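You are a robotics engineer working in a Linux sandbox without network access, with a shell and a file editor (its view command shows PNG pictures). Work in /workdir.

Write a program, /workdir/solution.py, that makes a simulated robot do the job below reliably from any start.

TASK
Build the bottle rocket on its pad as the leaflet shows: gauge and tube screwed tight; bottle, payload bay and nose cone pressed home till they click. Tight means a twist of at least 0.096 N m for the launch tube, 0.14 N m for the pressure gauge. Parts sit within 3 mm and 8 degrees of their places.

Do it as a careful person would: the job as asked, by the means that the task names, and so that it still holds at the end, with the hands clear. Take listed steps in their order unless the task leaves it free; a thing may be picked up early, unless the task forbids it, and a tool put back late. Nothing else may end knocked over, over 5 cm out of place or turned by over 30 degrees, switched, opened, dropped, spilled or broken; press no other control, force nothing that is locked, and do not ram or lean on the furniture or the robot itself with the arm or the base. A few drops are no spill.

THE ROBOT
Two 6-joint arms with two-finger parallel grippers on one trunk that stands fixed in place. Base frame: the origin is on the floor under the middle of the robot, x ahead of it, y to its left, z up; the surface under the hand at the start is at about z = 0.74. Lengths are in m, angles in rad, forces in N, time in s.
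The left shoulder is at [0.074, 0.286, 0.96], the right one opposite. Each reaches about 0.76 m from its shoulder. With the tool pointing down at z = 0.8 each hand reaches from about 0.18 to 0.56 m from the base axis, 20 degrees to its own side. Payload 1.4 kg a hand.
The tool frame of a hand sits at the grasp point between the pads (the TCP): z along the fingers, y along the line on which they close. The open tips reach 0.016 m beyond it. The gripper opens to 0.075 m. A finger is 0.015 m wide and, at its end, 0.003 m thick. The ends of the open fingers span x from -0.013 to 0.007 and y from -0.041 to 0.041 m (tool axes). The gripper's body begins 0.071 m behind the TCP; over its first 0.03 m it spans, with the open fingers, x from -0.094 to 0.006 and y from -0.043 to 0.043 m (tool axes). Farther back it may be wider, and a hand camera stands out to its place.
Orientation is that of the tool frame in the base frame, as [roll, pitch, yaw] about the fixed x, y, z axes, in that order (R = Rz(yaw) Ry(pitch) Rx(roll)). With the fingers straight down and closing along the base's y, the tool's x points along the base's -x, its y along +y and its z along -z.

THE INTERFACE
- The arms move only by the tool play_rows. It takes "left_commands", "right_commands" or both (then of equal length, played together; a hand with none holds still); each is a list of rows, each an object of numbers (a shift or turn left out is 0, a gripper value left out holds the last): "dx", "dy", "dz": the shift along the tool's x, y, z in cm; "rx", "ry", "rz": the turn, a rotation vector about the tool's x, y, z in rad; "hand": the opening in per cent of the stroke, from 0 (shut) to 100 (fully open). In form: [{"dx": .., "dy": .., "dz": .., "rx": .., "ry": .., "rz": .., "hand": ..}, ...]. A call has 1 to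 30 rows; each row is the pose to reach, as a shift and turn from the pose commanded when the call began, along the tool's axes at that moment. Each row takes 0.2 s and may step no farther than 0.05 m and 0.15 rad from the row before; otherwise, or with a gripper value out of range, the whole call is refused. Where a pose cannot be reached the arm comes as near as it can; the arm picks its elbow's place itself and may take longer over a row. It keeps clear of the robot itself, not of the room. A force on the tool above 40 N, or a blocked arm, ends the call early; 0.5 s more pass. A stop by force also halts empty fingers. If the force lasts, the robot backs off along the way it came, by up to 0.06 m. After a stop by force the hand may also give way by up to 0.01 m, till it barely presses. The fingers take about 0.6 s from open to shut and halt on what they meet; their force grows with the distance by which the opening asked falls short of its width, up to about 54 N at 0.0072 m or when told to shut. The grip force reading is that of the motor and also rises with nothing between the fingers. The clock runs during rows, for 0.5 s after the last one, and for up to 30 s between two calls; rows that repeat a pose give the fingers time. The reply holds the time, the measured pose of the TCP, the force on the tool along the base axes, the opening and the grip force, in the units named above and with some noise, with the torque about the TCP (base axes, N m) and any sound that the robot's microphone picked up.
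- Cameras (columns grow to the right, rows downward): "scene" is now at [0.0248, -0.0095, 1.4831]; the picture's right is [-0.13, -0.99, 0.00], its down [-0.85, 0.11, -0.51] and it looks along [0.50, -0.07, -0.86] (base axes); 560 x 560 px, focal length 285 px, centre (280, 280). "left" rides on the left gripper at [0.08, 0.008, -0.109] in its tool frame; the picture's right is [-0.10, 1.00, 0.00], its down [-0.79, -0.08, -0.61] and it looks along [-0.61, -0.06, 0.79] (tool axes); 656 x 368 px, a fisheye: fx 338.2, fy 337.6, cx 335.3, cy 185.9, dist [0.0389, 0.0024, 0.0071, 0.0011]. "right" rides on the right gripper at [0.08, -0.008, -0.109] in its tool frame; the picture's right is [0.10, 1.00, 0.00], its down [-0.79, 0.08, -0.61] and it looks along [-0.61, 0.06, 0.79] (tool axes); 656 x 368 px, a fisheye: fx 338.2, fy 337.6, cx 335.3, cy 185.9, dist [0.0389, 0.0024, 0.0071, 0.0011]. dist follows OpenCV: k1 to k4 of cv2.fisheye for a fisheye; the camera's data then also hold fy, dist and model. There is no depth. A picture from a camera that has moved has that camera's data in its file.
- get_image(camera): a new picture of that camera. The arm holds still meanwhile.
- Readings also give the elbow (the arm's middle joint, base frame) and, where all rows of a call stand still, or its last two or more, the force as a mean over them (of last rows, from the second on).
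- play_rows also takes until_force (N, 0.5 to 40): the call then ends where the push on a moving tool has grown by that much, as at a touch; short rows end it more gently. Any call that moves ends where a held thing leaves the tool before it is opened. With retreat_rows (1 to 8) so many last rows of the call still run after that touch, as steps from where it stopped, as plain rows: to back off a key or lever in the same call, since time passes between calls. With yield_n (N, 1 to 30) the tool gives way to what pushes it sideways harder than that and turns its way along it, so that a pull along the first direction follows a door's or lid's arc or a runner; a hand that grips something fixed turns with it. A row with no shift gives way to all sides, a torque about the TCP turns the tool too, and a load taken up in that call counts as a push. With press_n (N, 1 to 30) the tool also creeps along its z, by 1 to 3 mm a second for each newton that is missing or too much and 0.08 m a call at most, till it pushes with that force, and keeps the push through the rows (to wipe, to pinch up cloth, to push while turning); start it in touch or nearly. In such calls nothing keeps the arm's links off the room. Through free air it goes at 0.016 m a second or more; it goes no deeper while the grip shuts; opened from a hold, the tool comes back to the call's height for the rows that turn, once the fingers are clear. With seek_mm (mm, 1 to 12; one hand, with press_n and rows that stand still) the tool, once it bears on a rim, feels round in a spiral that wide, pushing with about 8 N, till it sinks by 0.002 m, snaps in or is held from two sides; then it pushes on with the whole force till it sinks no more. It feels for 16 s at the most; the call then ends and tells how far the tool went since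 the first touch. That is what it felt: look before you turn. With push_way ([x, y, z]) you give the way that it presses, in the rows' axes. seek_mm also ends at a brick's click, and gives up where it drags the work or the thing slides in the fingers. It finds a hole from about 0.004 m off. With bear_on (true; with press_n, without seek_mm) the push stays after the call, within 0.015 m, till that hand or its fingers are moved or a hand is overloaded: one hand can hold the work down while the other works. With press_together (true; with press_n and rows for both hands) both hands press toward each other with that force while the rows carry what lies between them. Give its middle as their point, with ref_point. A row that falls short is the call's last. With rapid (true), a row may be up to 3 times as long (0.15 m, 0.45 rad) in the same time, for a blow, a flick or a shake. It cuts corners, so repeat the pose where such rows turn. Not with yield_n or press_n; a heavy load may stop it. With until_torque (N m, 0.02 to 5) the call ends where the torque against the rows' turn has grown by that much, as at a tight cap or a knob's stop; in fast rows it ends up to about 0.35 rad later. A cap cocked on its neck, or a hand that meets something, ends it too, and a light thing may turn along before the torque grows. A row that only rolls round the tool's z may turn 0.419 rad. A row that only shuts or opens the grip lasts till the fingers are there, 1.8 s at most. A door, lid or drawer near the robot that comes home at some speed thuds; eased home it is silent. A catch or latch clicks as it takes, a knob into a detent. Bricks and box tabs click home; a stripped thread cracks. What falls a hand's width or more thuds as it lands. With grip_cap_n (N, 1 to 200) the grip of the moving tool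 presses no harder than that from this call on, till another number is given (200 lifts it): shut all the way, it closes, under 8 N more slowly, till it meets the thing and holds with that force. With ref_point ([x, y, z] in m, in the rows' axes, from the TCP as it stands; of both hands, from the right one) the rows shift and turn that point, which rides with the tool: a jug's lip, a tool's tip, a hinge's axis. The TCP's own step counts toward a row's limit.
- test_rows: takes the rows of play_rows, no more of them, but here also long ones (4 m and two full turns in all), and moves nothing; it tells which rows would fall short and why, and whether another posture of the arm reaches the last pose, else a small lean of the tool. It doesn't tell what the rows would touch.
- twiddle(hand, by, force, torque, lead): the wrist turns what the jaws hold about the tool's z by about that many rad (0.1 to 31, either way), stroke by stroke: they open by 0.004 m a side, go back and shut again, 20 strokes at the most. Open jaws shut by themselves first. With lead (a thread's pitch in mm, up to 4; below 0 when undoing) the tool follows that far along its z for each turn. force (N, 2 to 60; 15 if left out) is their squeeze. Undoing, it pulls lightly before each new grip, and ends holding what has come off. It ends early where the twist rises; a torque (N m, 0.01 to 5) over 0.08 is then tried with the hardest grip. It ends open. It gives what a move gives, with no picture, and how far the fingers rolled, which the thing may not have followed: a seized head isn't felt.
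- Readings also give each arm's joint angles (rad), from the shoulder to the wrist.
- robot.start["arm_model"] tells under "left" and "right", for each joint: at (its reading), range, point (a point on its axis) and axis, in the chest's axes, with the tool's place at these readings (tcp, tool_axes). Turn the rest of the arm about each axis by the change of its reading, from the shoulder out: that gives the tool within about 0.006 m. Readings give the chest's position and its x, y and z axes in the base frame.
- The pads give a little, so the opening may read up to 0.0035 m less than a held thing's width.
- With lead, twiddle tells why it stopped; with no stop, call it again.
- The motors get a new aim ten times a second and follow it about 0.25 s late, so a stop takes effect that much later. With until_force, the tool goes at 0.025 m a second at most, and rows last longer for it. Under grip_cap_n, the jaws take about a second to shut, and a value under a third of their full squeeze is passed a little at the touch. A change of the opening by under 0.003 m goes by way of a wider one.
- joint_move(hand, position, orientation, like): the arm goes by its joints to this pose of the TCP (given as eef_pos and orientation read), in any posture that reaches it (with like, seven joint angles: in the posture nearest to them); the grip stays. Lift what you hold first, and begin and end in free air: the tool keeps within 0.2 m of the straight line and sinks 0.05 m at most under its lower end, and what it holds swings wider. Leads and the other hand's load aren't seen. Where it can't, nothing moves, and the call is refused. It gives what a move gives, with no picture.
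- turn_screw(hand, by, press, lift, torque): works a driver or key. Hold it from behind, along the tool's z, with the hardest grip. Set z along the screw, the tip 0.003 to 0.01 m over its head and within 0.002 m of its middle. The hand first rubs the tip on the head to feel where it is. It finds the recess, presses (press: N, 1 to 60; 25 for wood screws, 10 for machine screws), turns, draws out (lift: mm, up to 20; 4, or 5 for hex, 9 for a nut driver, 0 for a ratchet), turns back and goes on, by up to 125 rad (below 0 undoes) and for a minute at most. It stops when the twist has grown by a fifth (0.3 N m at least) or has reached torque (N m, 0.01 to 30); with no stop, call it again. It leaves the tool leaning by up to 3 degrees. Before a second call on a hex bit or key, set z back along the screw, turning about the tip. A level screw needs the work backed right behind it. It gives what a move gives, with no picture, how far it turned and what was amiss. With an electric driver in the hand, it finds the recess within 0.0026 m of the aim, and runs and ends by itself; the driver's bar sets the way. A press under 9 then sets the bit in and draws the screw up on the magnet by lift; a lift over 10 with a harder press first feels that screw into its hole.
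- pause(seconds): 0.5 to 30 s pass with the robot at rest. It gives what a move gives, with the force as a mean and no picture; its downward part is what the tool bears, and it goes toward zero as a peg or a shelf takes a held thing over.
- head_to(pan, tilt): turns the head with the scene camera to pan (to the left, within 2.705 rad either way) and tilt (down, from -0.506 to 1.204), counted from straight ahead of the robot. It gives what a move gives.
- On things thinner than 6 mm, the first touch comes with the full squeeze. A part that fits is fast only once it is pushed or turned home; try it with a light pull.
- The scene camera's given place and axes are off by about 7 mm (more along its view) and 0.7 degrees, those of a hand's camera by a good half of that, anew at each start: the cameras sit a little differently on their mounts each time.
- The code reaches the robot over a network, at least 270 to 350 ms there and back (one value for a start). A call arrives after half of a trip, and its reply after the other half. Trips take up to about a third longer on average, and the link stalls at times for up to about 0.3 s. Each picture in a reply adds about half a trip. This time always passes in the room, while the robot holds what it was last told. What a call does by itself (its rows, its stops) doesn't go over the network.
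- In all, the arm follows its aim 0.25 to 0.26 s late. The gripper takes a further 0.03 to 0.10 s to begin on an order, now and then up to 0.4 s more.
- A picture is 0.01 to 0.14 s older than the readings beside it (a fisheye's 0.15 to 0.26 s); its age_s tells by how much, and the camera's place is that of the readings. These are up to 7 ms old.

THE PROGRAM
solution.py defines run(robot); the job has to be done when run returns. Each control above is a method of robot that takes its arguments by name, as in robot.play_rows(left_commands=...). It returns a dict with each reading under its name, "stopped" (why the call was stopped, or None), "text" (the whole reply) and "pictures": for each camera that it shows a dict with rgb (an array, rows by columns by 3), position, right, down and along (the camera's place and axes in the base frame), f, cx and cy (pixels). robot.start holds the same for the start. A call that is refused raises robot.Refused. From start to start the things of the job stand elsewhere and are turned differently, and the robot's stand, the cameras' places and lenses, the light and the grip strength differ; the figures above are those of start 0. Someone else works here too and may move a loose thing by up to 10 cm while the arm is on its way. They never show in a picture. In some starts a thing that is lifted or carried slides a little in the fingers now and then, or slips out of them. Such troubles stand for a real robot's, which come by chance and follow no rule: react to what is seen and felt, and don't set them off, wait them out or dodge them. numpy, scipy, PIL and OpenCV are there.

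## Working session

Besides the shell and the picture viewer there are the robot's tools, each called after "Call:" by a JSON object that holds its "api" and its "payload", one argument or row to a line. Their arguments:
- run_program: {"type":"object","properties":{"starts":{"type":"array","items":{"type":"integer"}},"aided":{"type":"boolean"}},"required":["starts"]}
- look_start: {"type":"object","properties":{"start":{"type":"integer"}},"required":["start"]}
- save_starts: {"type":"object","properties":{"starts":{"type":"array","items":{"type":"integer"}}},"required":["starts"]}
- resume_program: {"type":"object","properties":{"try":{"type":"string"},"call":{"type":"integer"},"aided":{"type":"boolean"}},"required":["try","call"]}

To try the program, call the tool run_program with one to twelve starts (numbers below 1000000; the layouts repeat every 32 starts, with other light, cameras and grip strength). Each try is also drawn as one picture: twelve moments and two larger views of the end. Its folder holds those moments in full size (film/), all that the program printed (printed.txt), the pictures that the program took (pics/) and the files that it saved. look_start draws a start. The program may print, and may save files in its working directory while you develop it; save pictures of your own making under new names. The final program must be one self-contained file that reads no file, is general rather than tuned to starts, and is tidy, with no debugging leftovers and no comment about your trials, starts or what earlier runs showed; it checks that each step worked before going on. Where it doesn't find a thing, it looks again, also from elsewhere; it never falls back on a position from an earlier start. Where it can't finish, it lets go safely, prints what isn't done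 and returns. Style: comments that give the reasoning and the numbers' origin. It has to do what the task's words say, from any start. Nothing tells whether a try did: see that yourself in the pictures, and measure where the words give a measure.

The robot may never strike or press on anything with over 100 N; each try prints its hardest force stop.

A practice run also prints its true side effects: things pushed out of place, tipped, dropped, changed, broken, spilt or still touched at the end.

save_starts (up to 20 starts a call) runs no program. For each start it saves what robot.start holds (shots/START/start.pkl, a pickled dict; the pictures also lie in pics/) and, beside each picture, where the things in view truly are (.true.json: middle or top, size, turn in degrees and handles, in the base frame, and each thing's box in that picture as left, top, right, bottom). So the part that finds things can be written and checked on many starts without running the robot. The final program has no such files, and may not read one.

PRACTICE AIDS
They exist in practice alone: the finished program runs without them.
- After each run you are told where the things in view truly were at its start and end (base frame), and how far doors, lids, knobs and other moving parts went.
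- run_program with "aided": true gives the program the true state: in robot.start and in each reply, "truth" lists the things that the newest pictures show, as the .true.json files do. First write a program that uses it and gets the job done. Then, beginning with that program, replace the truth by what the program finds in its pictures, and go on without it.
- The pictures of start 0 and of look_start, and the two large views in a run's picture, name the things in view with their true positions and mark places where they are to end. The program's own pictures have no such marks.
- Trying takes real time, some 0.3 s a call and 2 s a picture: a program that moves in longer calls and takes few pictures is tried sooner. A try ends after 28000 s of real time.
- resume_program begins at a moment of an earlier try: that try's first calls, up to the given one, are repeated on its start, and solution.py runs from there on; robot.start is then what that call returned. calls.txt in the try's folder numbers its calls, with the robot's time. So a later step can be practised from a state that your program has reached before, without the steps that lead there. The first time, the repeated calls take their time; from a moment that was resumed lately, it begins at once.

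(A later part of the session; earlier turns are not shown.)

```bash
cd /workdir && cat src/m_job.py && cat dev.py
```

```text
# ---------------------------------------------------------------------------
# The job
# ---------------------------------------------------------------------------

# The leaflet's steps: the part, its base, the height of its seat over the base's foot, and its fit.
STEPS = [('gauge', 'stud', 0, Fit(0.0115, 0.0115, rests=0.006)),
         ('tube', 'socket', 0.004, Fit(0.016, 0.016, rests=0.006)),
         ('seal', 'tube', 0.016, Fit(0.079, 0.079, rests=0.007, push=0)),
         ('collar', 'tube', -0.004, Fit(0.028, 0.099)),
         ('can', 'collar', 0.038, Fit(0.008, 0.061)),
         *[('fin', 'can', 0, Fit(0.0443, 0.052))] * 4,
         ('bottle', 'tube', 0.024, Fit(0.071, 0.073, push=0.012)),
         ('bay', 'bottle', 0.117, Fit(0.022, 0.022, push=0.012)),
         ('ballast', 'bay', 0.0245, Fit(0.008, 0.008)),
         ('chute', 'ballast', 0.013, Fit(0.005, 0.007)),
         ('nose', 'bay', 0.024, Fit(0.0086, 0.0475, push=0.012))]
PITCH = 0.002
THREADS = dict(gauge=0.4, tube=0.33)
ANY_TURN = np.arange(0, TURN, SPIN_STEP)


class Job(Hands):
    def work(self):
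        self.survey()
        for number, step in enumerate(STEPS):
            mark(self) #DEV
            self.persist(self.add, number, *step)
            if step[0] in THREADS:
                mark(self) #DEV
                self.persist(self.screw, self.parts[step[0]], self.parts[step[1]], frame(step[2] * UP))
            if step[0] == 'fin' and not self.free_rails():
                self.persist(self.square_fins)
        for arm in self.arms:
            self.park(arm)

    def persist(self, task, *arguments):
        for _ in range(8):
            try:
                return task(*arguments)
            except Trouble as trouble:
                note('TROUBLE', trouble) #DEV
                last = trouble
                self.recover()
        raise last

    def recover(self):
        """Get the hands free of whatever went wrong."""
        thing = self.held()
        if thing:
            arm = thing.parent
            if self.holds(thing):
                arm.ease()
            else:
                arm.grip(self.grip.opening)
                self.world.lose(thing)

    def add(self, number, kind, base_kind, height, fit):
        base = self.parts[base_kind]
        if kind == 'fin' and number - 5 < 4 - len(self.free_rails()) or kind != 'fin' and self.parts[kind].built:
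            return
        thing = self.held() or self.parts.get(kind) or self.next_fin()
        note(f'=== {kind}') #DEV
        for _ in range(12):
            in_hand = thing.parent in self.arms
            if not thing.known():
                self.seek(thing)
            if in_hand:
                self.unseat(thing, base, height, fit)
            router = Router(self.world, thing, dataclasses.replace(self.grip, pose=inv(thing.local), cost=0) if in_hand else None)
            rise = fit.clear + HOVER
            if kind == 'fin':
                goals = [router.station(base.pose() @ rail, base, rise) for rail in self.free_rails()]
                if not in_hand and self.turn_can(router, goals, rise):
                    continue
            else:
                goals = [router.station(base.pose() @ frame(height * UP), base, rise, ANY_TURN, kind in THREADS)]
            leg = router.route(goals)
            if leg.cost == np.inf:
                raise Trouble(f'no way to bring the {kind} to its place')
            note(f'leg {leg.cost:.1f} {leg.arm.name} tilt {math.degrees(math.acos(-leg.grip.pose[2, 2])):.0f}', 'goal' if leg.end is leg.goal else leg.end.pose[:3, 3] * 100) #DEV
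            if not in_hand:
                self.take(thing, leg.arm, leg.grip, leg.taken_at)
                self.lift(thing)
                continue
            on = leg.end.base
            local = spun(inv(on.pose()) @ leg.end.pose if on else leg.end.pose, leg.left_at)
            if leg.end is leg.goal:
                return self.seat(thing, base, local, fit)
            self.lower(thing, on, local, INTO_RACK if on else SET_DOWN)
            self.let_go(thing, on, local)

    def unseat(self, thing, base, height, fit):
        """Lift a held part clear, if it is still on its base from an attempt that failed."""
        seats = RAILS if thing.kind == 'fin' else [frame(height * UP)]
        for seat in seats:
            *aside, up = carry(inv(base.pose() @ seat), thing.place())
            if norm(aside) < 0.025 and -0.01 < up < fit.clear + 0.01:
                self.lift(thing, fit.clear + HOVER - up)

    def seat(self, thing, base, local, fit):
        """Lower a held part into its place, let go of it, and check that it stays there."""
        thing.parent.heard = ''
        self.lower(thing, base, local, fit)
        if thing.kind in THREADS:
            return
        self.let_go(thing, base, local)
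        self.confirm(thing, base, local)

    def confirm(self, thing, base, local):
        there = inv(local) @ thing.local
        note(f'confirm {thing.kind}', there[:3, 3] * 1e3, 'lean %.1f' % (lean(there) / DEG)) #DEV
        if self.world.scores.get(thing, 1) < 0.15 or abs(there[2, 3]) > 0.003 or lean(there) > 6 * DEG:
            raise Trouble(f'the {thing.kind} does not sit in its place')
        thing.put(base, spun(local, heading(there[:3, 0])), six(0.4, 0.4, 0.6, 0.4, 0.4, 1))
        thing.built = True

    def screw(self, thing, base, local):
        """Turn a part clockwise, stroke by stroke, until two strokes running find it tight."""
        note(f'=== screw {thing.kind}') #DEV
        if thing.parent in self.arms:
            self.stroke(thing, base, self.room_to_turn(thing))
            self.let_go(thing, base, local)
        arm, grip, spin, angle = Router(self.world, thing).swing(-TURN)
        self.take(thing, arm, grip, spin)
        total, was_tight = 0, False
        while True:
            went, tight = self.stroke(thing, base, angle)
            total -= went
            note(f'total {total / TURN:.2f}') #DEV
            self.leave(thing, base, local)
            if tight and was_tight and went > -0.2:
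                break
            if total > 6 * TURN:
                self.draw_back(arm, thing)
                raise Trouble(f'the {thing.kind} does not get tight')
            was_tight = tight
            arm.follow(self.arc(arm, thing.pose() @ grip.pose, thing.pose(), -went), 0.02)
            self.look(arm, thing)
            note('height %.1f' % (1e3 * (inv(local) @ thing.local)[2, 3])) #DEV
            arm.settle(spun(thing.pose(), -went) @ grip.pose)
            self.shut(thing, arm, grip, -went)
        self.draw_back(arm, thing)
        self.confirm(thing, base, local)

    def stroke(self, thing, base, angle):
        """Turn a held part by up to angle. Returns how far it went, and whether it is tight."""
        arm, axis = thing.parent, base.pose()
        start = shifted(arm.tool, -0.003 * UP)
        free = arm.follow(self.arc(arm, start, axis, angle, -angle / TURN * PITCH), 0.012, until_torque=0.15)
        went = self.turned(start, arm.tool, angle / 2)
        note(f'stroke {went:.2f} of {angle:.2f} M', (arm.moment * 100), 'F', arm.force, 'lag %.0f' % (arm.roll_lag() * 1e3)) #DEV
        if free:
            return went, False
        arm.lead[3:] = 0
        aim, upright = went, -arm.tool[2, 2]
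        while aim > angle - 0.1:
            aim -= 0.04 if arm.roll_lag() < 0.015 else 0.02
            arm.line(shifted(swung(start, axis[:3, 3], rot_z(aim)), aim / TURN * PITCH * UP))
            went = self.turned(start, arm.tool, angle / 2)
            note(f'  step {aim:.3f} {went:.3f} M', (arm.moment * 100), 'F', arm.force, 'lag %.0f' % (arm.roll_lag() * 1e3)) #DEV
            if arm.roll_lag() > 0.01 + 0.09 * THREADS[thing.kind] * upright:
                return went, True
        return went, False

    def room_to_turn(self, thing):
        router = Router(self.world, thing, dataclasses.replace(self.grip, pose=inv(thing.local)))
        costs = router.costs(spun(thing.pose(), -np.arange(1, 19) * SPIN_STEP), 0)[self.arms.index(thing.parent), :, -1]
        return -SPIN_STEP * max(np.cumprod(costs < costs[0] + 2.5).sum(), 1)

    def free_rails(self):
        taken = [fin.local[:3, 3] for fin in self.world.fins if fin.built]
        return [rail for rail in RAILS if all(norm(rail[:3, 3] - p) > 0.02 for p in taken)]

    def next_fin(self):
        """The nearest comes first, which leaves its slot free for passing on the far ones."""
        return min((fin for fin in self.world.fins if not fin.built),
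                   key=lambda fin: fin.place()[0] if fin.known() else -1)

    def turn_can(self, router, goals, rise):
        """Turn the can, if a free rail is then much easier to reach. Returns whether it was."""
        can, rails = self.parts['can'], self.free_rails()
        saved, options = can.local, list(goals)
        askew = heading((inv(self.parts['pad'].pose()) @ can.pose())[:3, 0])
        for facing in np.arange(0, TURN, 15 * DEG) - askew:
            turn, rail = min(((wrap(facing - heading(rail[:3, 0])), rail) for rail in rails), key=lambda p: abs(p[0]))
            can.local = spun(saved, turn)
            station = router.station(can.pose() @ rail, can, rise)
            station.cost += 1 + 0.2 * abs(turn) + 0.3 * (abs(wrap(askew + turn, TURN / 4)) > 0.1)
            station.turn = turn
            options.append(station)
        can.local = saved
        turn = getattr(router.route(options).goal, 'turn', 0)
        if abs(turn) > 0.1:
            self.rotate_can(turn)
        return abs(turn) > 0.1

    def rotate_can(self, angle):
        can, collar = self.parts['can'], self.parts['collar']
        local = frame(0.038 * UP)
        note(f'turn can {angle / DEG:.0f}') #DEV
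        while abs(angle) > 1.5 * DEG:
            arm, grip, spin, part = Router(self.world, can).swing(angle)
            self.take(can, arm, grip, spin)
            start = arm.tool
            arm.follow(self.arc(arm, start, collar.pose(), part), 0.012)
            arm.settle(swung(start, collar.place(), rot_z(part)))
            angle -= self.turned(start, arm.tool, part)
            self.let_go(can, collar, local)
            self.confirm(can, collar, local)

    def square_fins(self):
        for _ in range(3):
            askew = wrap(heading((inv(self.parts['pad'].pose()) @ self.parts['can'].pose())[:3, 0]), TURN / 4)
            note(f'askew {askew / DEG:.1f}') #DEV
            if abs(askew) < 2 * DEG:
                return
            self.rotate_can(-askew)


def run(robot):
    Job(robot).work()


# ------------------------------- development only -------------------------------
import pickle, time, os, sys, traceback
np.set_printoptions(precision=1, suppress=True, linewidth=220)
NAMES={'launch pad':'pad','neck seal':'seal','release collar':'collar','fin can':'can','rocket fin':'fin','ballast weight':'ballast','rolled parachute':'chute','launch tube':'tube','rocket bottle':'bottle','payload bay':'bay','nose cone':'nose','pressure gauge':'gauge','fin holder':'rack','bottle holder':'stand'}
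def snapshot(w):
    M=w.state.members; d=[]
    for m in M:
        e={k:v for k,v in m.__dict__.items() if k not in('state','parent','shape','robot','fingers','camera','at')}
        if hasattr(m,'parent'): e['parent']=M.index(m.parent) if m.parent else None
        d.append(e)
    return dict(members=d,P=np.float32(w.state.P),colours={M.index(k):v for k,v in w.table_colours.items()},footprint=w.footprint)
def restore(w,s):
    M=w.state.members; w.state.P=np.float64(s['P']); w.table_colours={M[k]:v for k,v in s['colours'].items()}; w.footprint=s['footprint']
    for m,e in zip(M,s['members']):
        m.__dict__.update(e)
        if 'parent' in e: m.parent=None if e['parent'] is None else M[e['parent']]
class Tap:
    def __init__(s,robot,n=0): s.robot=robot; s.start=robot.start; s.Refused=robot.Refused; s.n=n; s.truth=None; s.moves=open('moves.pkl','wb'); s.clock=0
    def __getattr__(s,k):
        def call(**kw):
            r=getattr(s.robot,k)(**kw); s.n+=1; s.clock=r.get('clock',s.clock)
            if k=='get_image': s.truth=r.get('truth')
            if r.get('stopped') or r.get('heard') or 'out of reach' in r['text']:
                extra=[l for l in r['text'].split('\n') if not l.startswith(('clock','left_','right_','chest','head','truth','left joints','right joints','stops so far'))]
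                print(f'   [{s.n}]',' '.join(extra)[:230])
            return r
        return call
TAP=None; RESUME=None; STOP=None
def note(*a): print(f'[{TAP.n}]' if TAP else '',*a,flush=True)
_study=World.study
def study(w,picture,camera,focus=(),widely=False):
    if TAP is None: return _study(w,picture,camera,focus,widely)
    pickle.dump(dict(n=TAP.n,world=snapshot(w),pic={k:v for k,v in picture.items() if k!='rgb'},camera=w.state.members.index(camera),focus=[w.state.members.index(t) for t in focus],search=widely,truth=TAP.truth,grip=JOB.grip and JOB.grip.__dict__),LOOKS); LOOKS.flush()
    t=time.process_time(); had=[x for x in w.things if x.found]; v=_study(w,picture,camera,focus,widely); CPU[0]+=time.process_time()-t
    s=f"look {'scene' if camera is w.head_camera else camera.parent.name[0]}"
    for x in w.things:
        if x in focus or x.found!=(x in had):
            s+=f" | {x.kind}{'' if x.found else ' LOST'} {w.scores.get(x,np.nan):.2f}"
            c=[t for t in TAP.truth or [] if NAMES.get(t['name'])==x.kind]
            if c and x.known():
                p=x.middle()+(x.pose()[:3,0]*.01 if x.kind=='pad' else 0); t=min(c,key=lambda t:norm(p-t['centre'])); e=(p-t['centre'])*1e3
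                if x.kind in('pad','rack','stand'): e[2]=0
                s+=f" e{e} t{lean(x.pose())/DEG:.0f}/{t['tilt']}"
    if '|' in s: note(s)
    return v
World.study=study
_play=Arm.play
def play(a,commands,**o):
    r=_play(a,commands,**o)
    if TAP: pickle.dump(dict(n=TAP.n,arm=a.name,rows=len(commands),cmd=commands[-1],read=a.reading,tool=a.tool,q=a.q,lead=a.lead,force=a.force,moment=a.moment,gap=a.gap,opt=o,stopped=a.stopped),TAP.moves); TAP.moves.flush()
    return r
Arm.play=play
def mark(job):
    if TAP: pickle.dump(dict(n=TAP.n,world=snapshot(job.world),grip=job.grip and job.grip.__dict__),MARKS); MARKS.flush(); note('mark')
def loadall(fn):
    f=open(fn,'rb'); out=[]
    while True:
        try: out.append(pickle.load(f))
        except EOFError: return out
CPU=[0]
def run(robot):
    global TAP,LOOKS,MARKS,JOB
    LOOKS=open('looks.pkl','wb'); MARKS=open('marks.pkl','wb'); TAP=Tap(robot,RESUME[1] if RESUME else 0); start=robot.start
    if RESUME:
        import glob
        TAP.start=dict(start,pictures=pickle.load(open('/workdir/shots/0/start.pkl','rb'))['pictures'])
    JOB=job=Job(TAP)
    if RESUME:
        m=[m for m in loadall(f'/workdir/runs/{RESUME[0]}/marks.pkl') if m['n']==RESUME[1]][-1]; restore(job.world,m['world']); job.survey=lambda:None; job.grip=m['grip'] and Grip(**m['grip'])
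    try: (STOP or Job.work)(job)
    except Exception: traceback.print_exc(file=sys.stdout)
    note(f'clock {TAP.clock:.0f} cpu {time.process_time():.0f} vision {CPU[0]:.0f}')
```

```bash
cd /workdir && cat src/i_arm.py src/k_scout.py src/c_parts.py
```

```text
# ---------------------------------------------------------------------------
# Moving an arm
# ---------------------------------------------------------------------------

class Arm(ArmModel):
    """The poses given to these methods are where the tool is to be in truth."""

    def __init__(self, robot, state, name, start):
        super().__init__(state, name, start)
        self.robot = robot
        self.command = self.reading
        self.lead = np.zeros(6)     # what is added to a command, against sag and friction
        self.opening = STROKE
        self.parked = False
        self.stopped, self.heard = None, ''

    def play(self, commands, **options):
        """Play poses as the motors count them. Returns False if that was stopped on the way."""
        self.parked = False
        for first in range(0, len(commands), 30):
            batch = commands[first:first + 30]
            steps = inv(self.command) @ np.array(batch)
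            rows = [dict(zip(('dx', 'dy', 'dz', 'rx', 'ry', 'rz', 'hand'),
                             map(float, (*100 * D[:3, 3], *rotvec(D), 100 * self.opening / STROKE))))
                    for D in steps]
            reply = self.robot.play_rows(**{f'{self.name}_commands': rows}, **options)
            self.read(reply)
            self.command = batch[-1]
            self.heard += str(reply.get('heard') or '')
            self.stopped = reply['stopped'] or ('out of reach' in reply['text'] and 'out of reach')
            if self.stopped:
                self.command = self.reading
                return False
        return True

    def follow(self, q, pace=0.045, hold=0, **options):
        """Go along joint readings, at most pace (one figure, or one for each) in a row's time."""
        poses = np.concatenate([[self.command], nudged(forward(self.side, q)[2], self.lead)])
        steps = inv(poses[:-1]) @ poses[1:]
        pace = np.broadcast_to(pace, len(q))
        # A row may step 0.05 m and 0.15 rad; slow rows turn more slowly too.
        time = np.r_[0, np.cumsum(np.maximum(
            norm(steps[:, :3, 3]) / pace, norm(rotvec(steps)) / np.minimum(0.13, 8 * pace)) + 1e-9)]
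        commands = []
        for t in np.linspace(0, time[-1], math.ceil(time[-1]) + 1)[1:]:
            i = min(np.searchsorted(time, t), len(q)) - 1
            share = (t - time[i]) / (time[i + 1] - time[i])
            commands.append(nudged(poses[i], share * offset(poses[i], poses[i + 1])))
        return self.play(commands + commands[-1:] * hold, **options)

    def reach(self, poses):
        q = self.solve(np.array(poses))
        if slack(q).min() < 0:
            raise Trouble(f'out of the {self.name} arm\'s reach')
        return q

    def line(self, T, pace=0.015):
        """Go straight to T."""
        if not self.follow(self.reach([T]), pace):
            raise Trouble(f'the {self.name} arm was stopped: {self.stopped}')

    def settle(self, T, across=0.001, along=0.002, tries=4):
        """Go straight to T, and correct until the readings agree: across and along the upright."""
        self.line(T)
        for _ in range(tries):
            miss = offset(self.tool, T)
            if norm(miss[:2]) < across and abs(miss[2]) < along and norm(miss[3:]) < 0.012:
                return
            self.trim(T)
            self.line(T)

    def trim(self, T, share=0.9):
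        """From now on, make up for by how much the tool has missed T."""
        self.lead = np.clip(self.lead + share * offset(self.tool, T), -LEAD_LIMIT, LEAD_LIMIT)

    def grip(self, opening, squeeze=None):
        """Open to so many m, or, with a squeeze in N, shut on what is there."""
        self.opening = min(opening, STROKE)
        self.play([self.command] * (6 if squeeze else 2), **({'grip_cap_n': squeeze} if squeeze else {}))

    def roll_lag(self):
        """By how much the last joint trails its command, clockwise."""
        return (inverse(self.side, self.command) - self.q)[5]

    def ease(self):
        """Stop pushing against whatever the hand has met."""
        self.line(self.tool)


LEAD_LIMIT = six(10, 10, 14, 2, 2, 2)       # more than sag and friction call for


# ---------------------------------------------------------------------------
# Looking and moving about
# ---------------------------------------------------------------------------

class Scout:
    def __init__(self, robot):
        self.robot = robot
        self.world = World(robot.start, functools.partial(Arm, robot))
        self.arms, self.parts = self.world.arms, self.world.parts

    def look(self, arm, *focus, widely=False):
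        picture = self.robot.get_image(camera=arm.name)['pictures'][arm.name]
        return self.world.study(picture, arm.camera, focus, widely)

    def look_from_above(self):
        for arm in self.arms:
            self.park(arm)
        picture = self.robot.get_image(camera='scene')['pictures']['scene']
        self.world.head.local = camera_pose(picture)
        return self.world.study(picture, self.world.head_camera)

    def travel(self, arm, T):
        """Go to T by a clear way, the other arm having made room."""
        self.park(self.arms[self.arms[0] is arm])
        self.move(arm, T)

    def move(self, arm, T):
        space = Space(self.world, arm, loaded=True)
        gap = max(arm.gap, arm.opening)
        q = space.path(arm.reach([T])[0], gap)
        arm.lead = np.array([0, 0, SAG, 0, 0, 0])
        if not arm.follow(q, np.clip(0.005 + 1.2 * space.clearance(q, gap), 0.008, 0.045)):
            raise Trouble(f'the {arm.name} arm was stopped: {arm.stopped}')

    def park(self, arm):
        if not arm.parked:
            self.move(arm, self.post(arm, 65, 0.27, 1.0, 10, 65))
            arm.parked = True

    @staticmethod
    def post(arm, bearing, out, z, tilt, facing):
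        """A pose by bearing and distance from the shoulder; degrees count to the arm's own side."""
        place = shoulder(arm.side) + out * level(arm.side * bearing * DEG)
        return frame([*place[:2], z], pointing(arm.side * facing * DEG, tilt * DEG))

    def survey(self):
        """Find everything. Seeing the same things from many postures also tells the arms' errors."""
        world = self.world
        self.polls = {} #DEV
        self.robot.head_to(pan=0, tilt=0.95)
        views = [self.look_from_above()]
        for arm, post in itertools.product(self.arms, SURVEY):
            for kind in LANDMARKS:
                if not self.parts[kind].found:
                    world.find(self.parts[kind], views[-1:], SURE, fallen=False)
            self.travel(arm, self.post(arm, *post))
            views.append(self.look(arm, widely=True))
        for kind in TELLTALES:
            if kind in self.parts and self.parts[kind].parent is None:
                world.find(self.parts[kind], views, SEEN / 2, fallen=False)
                self.polls[kind] = world.polls #DEV

    def seek(self, thing):
        """Find a thing that is not where it was: from above, then from ever more sides."""
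        views = [self.look_from_above()]
        last = thing.last_place if thing.last_place is not None else self.parts['pad'].place()
        posts = sorted(((arm, self.post(arm, *post)) for arm in self.arms for post in SURVEY),
                       key=lambda p: norm(carry(p[1], [-0.08, 0, 0.2]) - last))
        for arm, T in posts:
            try:
                self.travel(arm, shifted(T, 0.02 * UP))
            except Trouble:
                continue
            views.append(self.look(arm))
            if len(views) % 2 and self.world.find(thing, views, SEEN if len(views) < 12 else SEEN / 2):
                return
        raise Trouble(f'the {thing.kind} is not to be seen')


SAG = 0.003
LANDMARKS = ('pad', 'rack', 'stand', 'can', 'collar', 'nose')
SURVEY = [(45, 0.2, 0.97, 0, 20), (15, 0.38, 0.97, 4, -60), (-30, 0.43, 0.97, 12, -55),
          (0, 0.36, 1.0, 28, -5), (-15, 0.32, 0.97, 0, 10), (-45, 0.2, 0.97, 0, 5)]


# ---------------------------------------------------------------------------
# The things on the table and the robot's own body, as measured from pictures
# ---------------------------------------------------------------------------

# Each part's frame has its origin in the middle of its foot (a fin's: under the back of its
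# T-shaped root, x toward the tip). The colour 'any' stands for what is clear or has no one colour.
COLOURS = ['table', 'green', 'red', 'yellow', 'blue', 'orange', 'wood', 'white', 'grey', 'lead',
           'black', 'brass', 'paper', 'hand', 'any']
ANY = COLOURS.index('any')
PAD_TOP = 22 * MM
SOCKET_PLACE, STUD_PLACE = (-0.028, -0.001, PAD_TOP), (0.0835, -0.0365, PAD_TOP)
RACK_SLOTS = [frame([-0.0255, y, 0.006]) for y in (-0.063, -0.021, 0.021, 0.063)]
STAND_HOLE = frame([-0.05, 0, 0.006])
RAILS = [frame(0.0305 * level(k * TURN / 4) + 0.0115 * UP, rot_z(k * TURN / 4)) for k in range(4)]


def ring(colour, inner, outer, height):
    profile = [(inner, 0), (outer, 0), (outer, height), (inner, height), (inner, 0)]
    return Shape().turned(colour, profile, soft=[4]).post(outer, 0, height)


def can_shape():
    can = Shape().turned('blue', [(19.4, 0), (29.7, 0), (29.7, 63), (27.8, 63), (27.8, 12),
                                  (19.4, 2), (19.4, 0)], soft=[4, 5])
    for k, s in itertools.product(range(4), (-1, 1)):
        place = frame(R=rot_z(k * TURN / 4))
        can.box('blue', (28.5, 38), (s * 5.6, s * 8), (8, 55.8), place=place)
        can.box('blue', (35.1, 37.99), (s * 2.65, s * 6), (8.01, 55.79), place=place)
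    return can.post(30, 0, 63).solid((-38, 38), (-8, 8), (8, 56)).solid((-8, 8), (-38, 38), (8, 56))


def fin_shape():
    blade = [(3, 0), (55.1, 0), (55.1, 21.2), (11.9, 64), (3, 64)]
    fin = Shape().box('red', (0, 4.1), (-5, 5), (0, 64)).solid((0, 4), (-5, 5), (0, 64))
    for x, z in (55, 26), (45, 37), (34, 48), (23, 58), (13, 64):
        fin.solid((0, x), (-2, 2), (0, z))
    return fin.block('red', [(x, y, z) for x, z in blade for y in (-2, 2)])


def rack_shape():
    rack = Shape().box('wood', (-42, 42), (-80.5, 80.5), (0, 5.5))
    for slot, s in itertools.product(RACK_SLOTS, (-1, 1)):
        rack.box('wood', (9, 51), (s * 2.5, s * 7), (-1, 9), place=slot, edges=False)
    return rack.solid((-42, 42), (-81, 81), (0, 6)).solid((-17, 26), (-70, 70), (0, 15))


def leaflet_shape():
    """A card that leans back on a folded foot; x runs along it, y away from its reader."""
    slope = frame(R=rot_x(-0.5))
    sheet = (Shape().box('paper', (-210, 210), (0, 2), (0, 302), place=slope)
             .box('green', (94, 191), (-0.2, 1), (18, 75), place=slope))
    for z in range(0, 260, 20):
        sheet.solid((-215, 215), (0.54 * z - 3, 190), (z, z + 20))
    return sheet


SHAPES = {name: shape.done() for name, shape in dict(
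    pad=Shape().box('green', (-113, 113), (-70, 70), (0, 20.5))
    .solid((-113, 113), (-70, 70), (0, 22)).solid((113, 133), (-30, 30), (0, 16)),
    socket=Shape().turned('grey', [(16.1, -1), (16.1, 20), (11.7, 20), (10.2, 18), (10.2, 2),
                                   (0, 2)], soft=[4]).post(16, 0, 20),
    stud=Shape().turned('brass', [(5, -1), (5, 9), (4, 10), (0, 10)], soft=[1]).post(6, 0, 12),
    rack=rack_shape(),
    stand=Shape().box('wood', (-85.5, 85.5), (-32, 32), (0, 22))
    .solid((-86, 86), (-32, 32), (0, 22)),
    leaflet=leaflet_shape(),
    gauge=Shape().turned('brass', [(0, 0), (11.5, 0), (11.5, 13.2, 'black'), (19.7, 13.2),
                                   (19.7, 28), (18, 28, 'white'), (0, 28)])
    .post(12, 0, 13).post(20, 13, 28),
    tube=ring('white', 6.5, 10, 95),
    seal=ring('black', 10.5, 16.5, 7.4),
    collar=Shape().turned('yellow', [(17.3, 0), (29.1, 0), (29.1, 4.4), (23.9, 4.4), (23.9, 46),
                                     (17.3, 46), (17.3, 0)], soft=[6]).post(29, 0, 5).post(24, 0, 46),
    can=can_shape(),
    fin=fin_shape(),
    bottle=Shape().turned('any', [(13, 0), (13, 9.6, 'red'), (13, 15.3, 'any'), (15, 18), (13, 22),
                                  (25, 60), (26, 78.3, 'red'), (26, 87.3, 'any'), (26, 94.8, 'red'),
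                                  (26, 103.8, 'any'), (25.5, 132), (18, 139), (0, 139)])
    .post(16, 0, 40).post(26, 40, 139),
    bay=Shape().turned('white', [(0, 0), (30.2, 0), (30.2, 24), (26.2, 24), (26.2, 32.6),
                                 (23.3, 32.6), (23.3, 24), (0, 24)]).post(30, 0, 24).post(26, 0, 33),
    ballast=Shape().turned('lead', [(0, 0), (21.25, 0), (21.25, 18), (14.5, 18), (14.5, 12.9),
                                    (0, 12.9)]).post(21.3, 0, 18),
    chute=Shape().turned('orange', [(0, 0), (10.7, 0), (13.6, 2.9), (13.6, 14.9, 'white'),
                                    (13.6, 19.5, 'orange'), (13.6, 31.1), (10.7, 34), (0, 34)])
    .post(14, 0, 34),
    nose=Shape().turned('red', [(0, 0), (29.1, 0), (29.2, 20), (29.6, 35), (28.3, 50), (24.5, 62),
                                (17.7, 75), (11, 84), (5.7, 90.5), (0, 93)])
    .post(29.6, 0, 56).post(24, 0, 72).post(15, 0, 87).post(6, 0, 93),
).items()}

# A finger's cross-sections from the tip back: z, x of its front and back, y of its inner and
# outer face at the front, y of its outer face at the back; y counts from where the pads meet.
FINGER = np.array([(15.0, 6.6, -5.7, 0.0, 2.65, 2.65),
                   (-12.1, 6.5, -28.4, 0.65, 7.6, 5.0),
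                   (-50.5, 6.7, -64.7, 3.7, 23.3, 9.0),
                   (-60.0, 4.5, -80.0, 4.5, 25.2, 12.0)])


def finger_shape(side):
    finger = Shape()
    rings = [[(front, side * inner, z), (front, side * outer, z), (back, side * inner, z),
              (back, side * thin, z)] for z, front, back, inner, outer, thin in FINGER]
    for a, b in zip(rings, rings[1:]):
        finger.block('hand', a + b)
    return finger.done()


FINGERS = {side: finger_shape(side) for side in (-1, 1)}
# The gripper's body with its slides, its motor, and the camera on its stalk, in the tool's frame.
PALM = (Shape().box('any', (-94, 8), (-58, 58), (-101, -61))
        .box('any', (-80, -8), (-36, 36), (-200, -101))
        .box('any', (-10, 66), (-12, 12), (-135, -112)).done())
CAMERA_CASE = Shape().box('any', (62, 100), (-24, 24), (-132, -92)).done()
TRUNK = (Shape().box('any', (-80, 160), (-435, 435), (795, 857))
         .solid((-80, 165), (-440, 440), (790, 862)).post(60, 857, 1500).done())
LINK = Shape().turned('any', [(0, -50), (56, -50), (56, 310), (0, 310)]).done()
```

```bash
cd /workdir && cat src/j_plan.py src/e_world.py
```

```text
# ---------------------------------------------------------------------------
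# Choosing grips, and routes for a thing that one grip can't take all the way
# ---------------------------------------------------------------------------

@dataclass
class Grip:
    pose: np.ndarray    # the tool in the thing's frame
    point: np.ndarray   # the middle between the pads, in the thing's frame
    width: float        # the opening that is read when the thing is held
    opening: float      # the opening with which the fingers pass over it
    squeeze: float
    back: float         # how far the tool draws back along its z to be clear of it
    cost: float


# Where each kind is held, in mm: the point's x and height, the way that the tool leans (degrees),
# how far toward the fingertips the point lies from the TCP, the least height of the tips (they
# stay over the table and over the rim of what the part sinks into), the part's width there and
# the opening read on it; then the squeeze in N, and the lean that suits best.
HOLDS = dict(
    gauge=[(0, 22, 0, 5, 9, 40, 39, 20, 10)],
    tube=[(0, 80, 0, 3, 60, 20, 18.3, 20, 10), (0, 78, 0, 9, 60, 20, 18.3, 20, 90)],
    seal=[(0, 4, 0, 12, -0.5, 33, 24, 4, 10)],
    collar=[(0, 40, 0, 3, 20, 48, 47, 10, 15)],
    can=[(0, 52, 45, 4, 30, 60, 61, 15, 20)],
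    fin=[(30, 42, 180, 3, 20, 4, 3.6, 20, 20), (35, 37, 180, 3, 20, 4, 3.6, 20, -10), (27, 40, 0, 3, 20, 4, 3.6, 20, -40),
         (27.5, 14, 90, 7, 3, 55, 54, 10, 60), (27.5, 14, -90, 7, 3, 55, 54, 10, 60),
         (27.5, 12, 90, 12, 3, 55, 54, 10, 90), (27.5, 12, -90, 12, 3, 55, 54, 10, 90)],
    bottle=[(0, 115, 0, 3, 80, 52, 49, 12, 30)],
    bay=[(0, 14, 0, 5, 3, 60, 58.7, 20, 15)],
    ballast=[(0, 13.5, 0, 12.5, 10.3, 43, 42, 20, 10)],
    chute=[(0, 22, 0, 5, 9, 27, 27, 10, 15)],
    nose=[(0, 36, 0, 8, 12, 59, 58.7, 15, 20)])
SPARE = 0.016       # the fingers open this much wider than the part


@functools.cache
def grips_for(kind, fallen):
    """The grips in which the hand touches a thing with its pads alone."""
    shape, grips = SHAPES[kind], []
    tips = [(x, 0, FINGER[0, 0]) for x in FINGER[0, 1:3]]
    for x, z, facing, depth, lowest, width, read, squeeze, best in HOLDS[kind]:
        for tilt in range(-170, 181, 10) if fallen else range(-40, 71, 10):
            # A shallow grip is taken nearer to the corner of the tips that hangs lowest.
            within = np.array([4 * math.sin(tilt * DEG) * (depth > 10), 0, depth]) * MM
            point = np.array([x, 0, z]) * MM
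            pose = frame(point, pointing(facing * DEG, tilt * DEG)) @ frame(-within)
            pose[2, 3] += max(0, lowest * MM - carry(pose, np.array(tips) * MM)[:, 2].min())
            balls = placed(pose, hand_balls((width + 3) * MM))
            if (shape.distance(balls[:, :3]) - balls[:, 3]).min() < 0:
                continue
            back = np.clip(0.028 - carry(inv(pose), shape.corners)[:, 2].min(), 0.04, 0.085)
            grips.append(Grip(pose, point, read * MM, min(width * MM + SPARE, STROKE), squeeze, back,
                              min(0.5 * ((tilt - best) / 40) ** 2, 1.5)))
    return grips


def likenesses(kind):
    """The turns about its own axis that make no difference to a thing."""
    return np.arange(0, TURN, dict(fin=TURN, can=TURN / 4).get(kind, SPIN_STEP))


def spun(T, angle):
    return T @ frame(R=rot_z(angle))


SPIN_STEP = 10 * DEG
LIFT = 0.03         # takes any part out of its holder


@dataclass
class Station:
    """A pose in which a thing is taken or left, and what that costs with each arm and grip."""
    pose: np.ndarray
    cost: np.ndarray    # by arm and grip
    spin: np.ndarray    # by arm and grip: the best turn of the thing about its own axis
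    base: Thing = None  # what it rests on there


class Router:
    """Plans how one thing gets from where it is to where it belongs."""

    def __init__(self, world, thing, in_hand=None):
        self.world, self.thing, self.in_hand = world, thing, in_hand
        self.grips = grips_for(thing.kind, not in_hand and lean(thing.pose()) > 0.3
                               or bool(in_hand) and in_hand.pose[2, 2] > -0.3) + [in_hand] * bool(in_hand)

    def costs(self, poses, rise=LIFT, ignore=()):
        """What it costs each arm to hold the thing at some poses with each grip, to draw back from
        there, and to lift it. The cost grows from 0 as a joint nears its end or the hand an obstacle."""
        grips = self.grips
        tools = poses[..., None, :, :] @ np.array([grip.pose for grip in grips])
        back = tools @ frame([[0, 0, -grip.back] for grip in grips])
        gaps = np.broadcast_to([grip.opening for grip in grips], tools.shape[:-2])
        costs = np.full((2, *gaps.shape), np.inf)
        for arm, cost in zip(self.world.arms, costs):
            space = Space(self.world, arm, ignore or [self.thing], other_arm=False)
            q = arm.solve(np.array([tools, back, shifted(tools, rise * UP)]))
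            # Near a straight elbow, a few mm more of reach take a great deal of its range.
            margin = np.minimum(slack(q), 0.5 * (q[..., 2] - 0.45)).min(0)
            able = margin > 0.02
            if able.any():
                q = q[:, able]
                room = np.min([space.clearance(k, gaps[able], grazing=True) for k in q], 0)
                cost[able] = (np.where(room > 0.001, (np.maximum(0.012 - room, 0) / 0.007) ** 2, np.inf)
                              + (np.maximum(0.3 - margin[able], 0) / 0.2) ** 2
                              + 0.3 * (q[0, :, 4] - TURN / 4) ** 2 + 0.08 * q[0, :, 5] ** 2)
        return costs

    def station(self, pose, base=None, rise=LIFT, spins=None, to_turn=False):
        """With to_turn, the hand should be able to go on clockwise from there."""
        spins = likenesses(self.thing.kind) if spins is None else spins
        costs = self.costs(spun(pose, spins), rise)
        if to_turn:
            easy = costs < costs.min((0, 1, 2)) + 3
            run = np.cumprod([np.roll(easy, k, 1) for k in range(1, 16)], 0).sum(0) * SPIN_STEP
            costs += 1.5 / (run + 0.3)
        return Station(pose, costs.min(1), spins[costs.argmin(1)], base)

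    def source(self):
        pose = self.thing.pose()
        if self.in_hand:
            cost = np.full((2, len(self.grips)), np.inf)
            cost[self.world.arms.index(self.thing.parent), -1] = 0
            return Station(pose, cost, cost)
        spins = likenesses(self.thing.kind)
        if abs(pose[2, 2]) < 0.7 and len(spins) > 4:
            # On a thing that lies on its side, the fingers close level.
            spins = math.atan2(pose[2, 1], pose[2, 0]) + np.array([0, TURN / 2])
        return self.station(pose, spins=spins)

    def spots(self):
        """Some free places on the table, well within the area in which things have stood."""
        world, thing = self.world, self.thing
        hull = ConvexHull(np.array(world.footprint)).equations
        points = grid(np.subtract(*AREA), (np.array(AREA[1]) / 0.01).astype(int), 0.02).reshape(-1, 2)
        points = points[(points @ hull[:, :2].T + hull[:, 2]).max(1) < 0]
        points = np.c_[points, np.full(len(points), TABLE)]
        solids = Space(world, world.arms[0], [thing]).solids
        room = np.min([shape.distance(carry(T, points + z * UP))
                       for T, shape in solids for z in (0.01, 0.06)], 0)
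        spots = []
        for i in np.argsort(-np.minimum(room, 0.09) + 0.02 * points[:, 0]):
            if room[i] > thing.shape.high[0] + 0.02 and all(norm(points[i] - p) > 0.055 for p in spots):
                spots.append(points[i])
        return spots[:24]

    def relays(self):
        """Ever more places where the thing might be set down for a new grip."""
        world, kind = self.world, self.thing.kind
        yield []
        if kind == 'fin':
            rack = world.parts['rack']
            taken = [fin.place() for fin in world.fins if fin.known() and fin.parent not in world.arms]
            yield [self.station(T, rack) for T in rack.pose() @ np.array(RACK_SLOTS)
                   if all(norm(T[:3, 3] - p) > 0.02 for p in taken)]
        spots, step = self.spots(), dict(fin=45, can=30).get(kind, 360)
        spins = likenesses(kind)[::1 if step < 360 else 2]
        yield [self.station(frame(p, rot_z(yaw * DEG)), spins=spins)
               for p in spots for yaw in range(0, 90 if kind == 'can' else 360, step)]
        if self.thing.pose()[2, 2] < -0.7:
            lying = [T for T in resting_poses(kind, True) if abs(T[2, 2]) < 0.7][::2]
            yield [self.station(shifted(T, p), spins=np.array([1, 3]) * TURN / 4 - (kind == 'can') * TURN / 8)
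                   for p in spots[:8] for T in lying]

    def route(self, goals):
        """The cheapest route to one of some stations: its cost, and its first leg as
        arm, grip, the station where that begins, and the one where it ends."""
        stations = [self.source(), *goals]
        for more in self.relays():
            stations += more
            costs = np.array([station.cost + [grip.cost / 2 for grip in self.grips] for station in stations])
            costs = np.float32(costs).reshape(len(stations), -1)
            legs = np.array([(costs + cost).min(1) for cost in costs]) + LEG_COST
            legs[1:1 + len(goals)] = np.inf
            total, before = dijkstra(np.where(legs < np.inf, legs, 0), indices=0, return_predecessors=True)
            end = 1 + total[1:1 + len(goals)].argmin()
            if total[end] < 2 * LEG_COST + 1.5:
                break
        if total[end] == np.inf:
            return Leg(np.inf)
        stop = end
        while before[stop]:
            stop = before[stop]
        at = np.unravel_index((costs[0] + costs[stop]).argmin(), stations[0].cost.shape)
        return Leg(total[end], self.world.arms[at[0]], self.grips[at[1]], stations[0].spin[at],
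                   stations[stop], stations[stop].spin[at], stations[end])

    def swing(self, angle):
        """How best to take hold of the thing to turn it about its axis: the arm, the grip, the turn
        of the thing at which to begin, and how much of angle is done in one stroke."""
        thing, step = self.thing, math.copysign(SPIN_STEP, angle)
        around = np.arange(0, TURN, SPIN_STEP)
        costs = self.costs(spun(thing.pose(), around), 0)
        starts = np.rint(likenesses(thing.kind) / SPIN_STEP).astype(int)
        count = min(math.ceil(angle / step), 18)
        ahead = costs[:, (starts + np.arange(count + 1)[:, None] * int(np.sign(angle))) % len(around)]
        # What rides on the thing turns with the hand, so it need only be missed at the start.
        riders = self.world.group(thing)[1:]
        for (i, start), (j, grip) in itertools.product(enumerate(starts), enumerate(self.grips * bool(riders))):
            balls = placed(spun(thing.pose(), around[start]) @ grip.pose, hand_balls(grip.opening))
            room = min((r.shape.distance(carry(inv(r.pose()), balls[:, :3])) - balls[:, 3]).min() for r in riders)
            ahead[:, :, i, j] += np.inf if room < 0.001 else (max(0.008 - room, 0) / 0.005) ** 2
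        done = np.minimum(np.arange(1, count + 1) * SPIN_STEP, abs(angle))
        worst = np.maximum.accumulate(ahead, 1)[:, 1:]
        total = worst + [grip.cost for grip in self.grips] + (1.5 * min(abs(angle), 3) / done)[:, None, None]
        a, n, i, j = np.unravel_index(total.argmin(), total.shape)
        if total[a, n, i, j] == np.inf:
            raise Trouble(f'no way to turn the {thing.kind}')
        return self.world.arms[a], self.grips[j], around[starts[i]], math.copysign(done[n], angle)


@dataclass
class Leg:
    cost: float             # of the whole route
    arm: Arm = None
    grip: Grip = None
    taken_at: float = 0     # the turn about the thing's own axis with which the grip is taken
    end: Station = None
    left_at: float = 0      # the same where it is left
    goal: Station = None


LEG_COST = 2.5


# ---------------------------------------------------------------------------
# What is where: one Kalman filter over the arms' errors, the cameras and the things
# ---------------------------------------------------------------------------

class Filter:
    def __init__(self):
        self.members = []
        self.P = np.zeros((0, 0))

    def enrol(self, member, sigma):
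        """Give a member its share of the state, and return where that lies."""
        start = len(self.P)
        self.P = np.pad(self.P, (0, len(sigma)))
        self.P[start:, start:] = np.diag(np.square(sigma))
        self.members.append(member)
        return slice(start, len(self.P))

    def correct(self, step):
        for member in self.members:
            if step[member.at].any():
                member.correct(step[member.at])


class Node:
    """A frame that rides on a parent (None: the room). Its place there is being estimated."""

    def __init__(self, state, parent=None, local=np.eye(4), sigma=np.zeros(6)):
        self.state, self.parent, self.local = state, parent, local
        self.at = state.enrol(self, sigma)

    def pose(self):
        return self.parent.pose() @ self.local if self.parent else self.local

    def place(self):
        return self.pose()[:3, 3]

    def jacobian(self):
        """The twist of this frame in the room for each unit of the state."""
        if self.parent:
            J, axes = self.parent.jacobian(), self.parent.pose()[:3, :3]
        else:
            J, axes = np.zeros((6, len(self.state.P))), np.eye(3)
        J[:, self.at] += pose_twists(self.place(), axes)
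        return J

    def correct(self, step):
        self.local = nudged(self.local, step)

    def blur(self, sigma, pivot=None):
        """Allow that it has shifted, and turned about a pivot, in its parent's axes."""
        M = np.eye(6) if pivot is None else pose_twists(pivot - self.local[:3, 3])
        self.state.P[self.at, self.at] += M * np.square(sigma) @ M.T

    def put(self, parent, local, sigma, pivot=None):
        """Forget where it was."""
        self.parent, self.local = parent, local
        self.state.P[self.at] = self.state.P[:, self.at] = 0
        self.blur(sigma, pivot)


class Thing(Node):
    def __init__(self, state, kind, *where):
        super().__init__(state, *where)
        self.kind, self.shape = kind, SHAPES[kind]
        self.found = self.parent is not None
        self.built = False      # it has been fitted to the rocket
        self.last_place = None

    def known(self):
        return self.found and (not isinstance(self.parent, Thing) or self.parent.known())

    def rides_on(self, other):
        return other in (self, self.parent) or isinstance(self.parent, Thing) and self.parent.rides_on(other)

    def middle(self):
        return carry(self.pose(), self.shape.centre)


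class Finger(Node):
    """Seeing the fingers tells how the camera sits on the hand."""

    def __init__(self, arm, side):
        self.state, self.parent, self.side = arm.state, arm, side
        self.kind, self.shape = 'finger', FINGERS[side]

    @property
    def local(self):
        return frame([0, self.side * self.parent.gap / 2, 0])

    def jacobian(self):
        return self.parent.jacobian()


class ArmModel:
    """Where an arm truly is, given its readings.

    The readings are off by an offset in each joint, by the joints' give under the arm's weight,
    by a shift and tilt of the mount, and by a small rest that changes from posture to posture."""

    TYPICAL = np.r_[np.zeros(6), 0, 0, 0.01, 0.008, np.zeros(4), -0.018, np.zeros(6)]
    DRIFT = six(0.7, 0.7, 0.7, 0.08, 0.08, 0.08)
    SPREAD = np.r_[0.015, 0.015, 0.02, 0.04, 0.04, 0.025, 0.001, 0.0015, 0.006, 0.008,
                   0.004, 0.004, 0.005, 0.004, 0.007, DRIFT]

    def __init__(self, state, name, start):
        self.state, self.name, self.side = state, name, 1 if name == 'left' else -1
        self.errors = self.TYPICAL.copy()
        self.at = state.enrol(self, self.SPREAD)
        self.q = None
        self.read(start)
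        self.fingers = [Finger(self, side) for side in (-1, 1)]
        self.camera = Node(state, self, inv(self.reading) @ camera_pose(start['pictures'][name]),
                           six(3, 2.5, 4, 0.3, 0.3, 0.3))

    def read(self, reply):
        position, angles, self.gap, self.force, self.moment = (
            np.array(reply[f'{self.name}_{key}'])
            for key in ('eef_pos', 'orientation', 'finger_gap', 'wrist_force', 'moment'))
        self.reading = frame(position, Rotation.from_euler('xyz', angles).as_matrix())
        q = inverse(self.side, self.reading)
        if self.q is not None:
            rest = slice(self.at.stop - 6, self.at.stop)
            keep = math.exp(-norm(q - self.q) / 0.4)
            self.errors[-6:] *= keep
            self.state.P[rest] *= keep
            self.state.P[:, rest] *= keep
            self.state.P[rest, rest] += np.diag(self.DRIFT ** 2 * (1 - keep ** 2))
        self.q = q
        self.correct(0)

    def correct(self, step):
        self.errors += step
        R = rot([*self.errors[13:15], 0])
        self.mount = frame(shoulder(self.side) - R @ shoulder(self.side) + self.errors[10:13], R)
        self.points, self.axes, self.tool = self.chain(self.q)

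    def bend(self, q):
        bend = np.zeros_like(q) + self.errors[:6]
        bend[..., 1:5] += self.errors[6:10] * weight_torques(q)
        return bend

    def chain(self, q):
        """As forward(), but what is true when the joints read q."""
        points, axes, tool = forward(self.side, q + self.bend(q))
        return (carry(self.mount, points), axes @ self.mount[:3, :3].T,
                nudged(self.mount @ tool, self.errors[-6:]))

    def solve(self, T):
        """What the joints have to read for the tool to be truly at T."""
        q = inverse(self.side, inv(self.mount) @ nudged(T, -self.errors[-6:]))
        return q - self.bend(q - self.bend(q))

    def pose(self):
        return self.tool

    def jacobian(self):
        J = np.zeros((6, len(self.state.P)))
        joints = twists(self.axes, self.points)
        J[:, self.at] = np.hstack([joints, joints[:, 1:5] * weight_torques(self.q),
                                   pose_twists(self.points[0])[:, :5],
                                   pose_twists(self.tool[:3, 3])])
        return J

    def bodies(self, camera):
        """What of this arm may hide things from a camera."""
        links = [(LINK, frame(a, onto(UP, b - a))) for a, b in zip(self.points[1:3], self.points[2:4])]
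        case = [] if camera is self.camera else [(CAMERA_CASE, self.tool)]
        return ([(shape, T, None) for shape, T in links + case + [(PALM, self.tool)]]
                + [(finger.shape, finger.pose(), finger) for finger in self.fingers])


def camera_pose(picture):
    return frame(picture['position'], Rotation.from_matrix(
        np.array([picture[axis] for axis in ('right', 'down', 'along')]).T).as_matrix())
```

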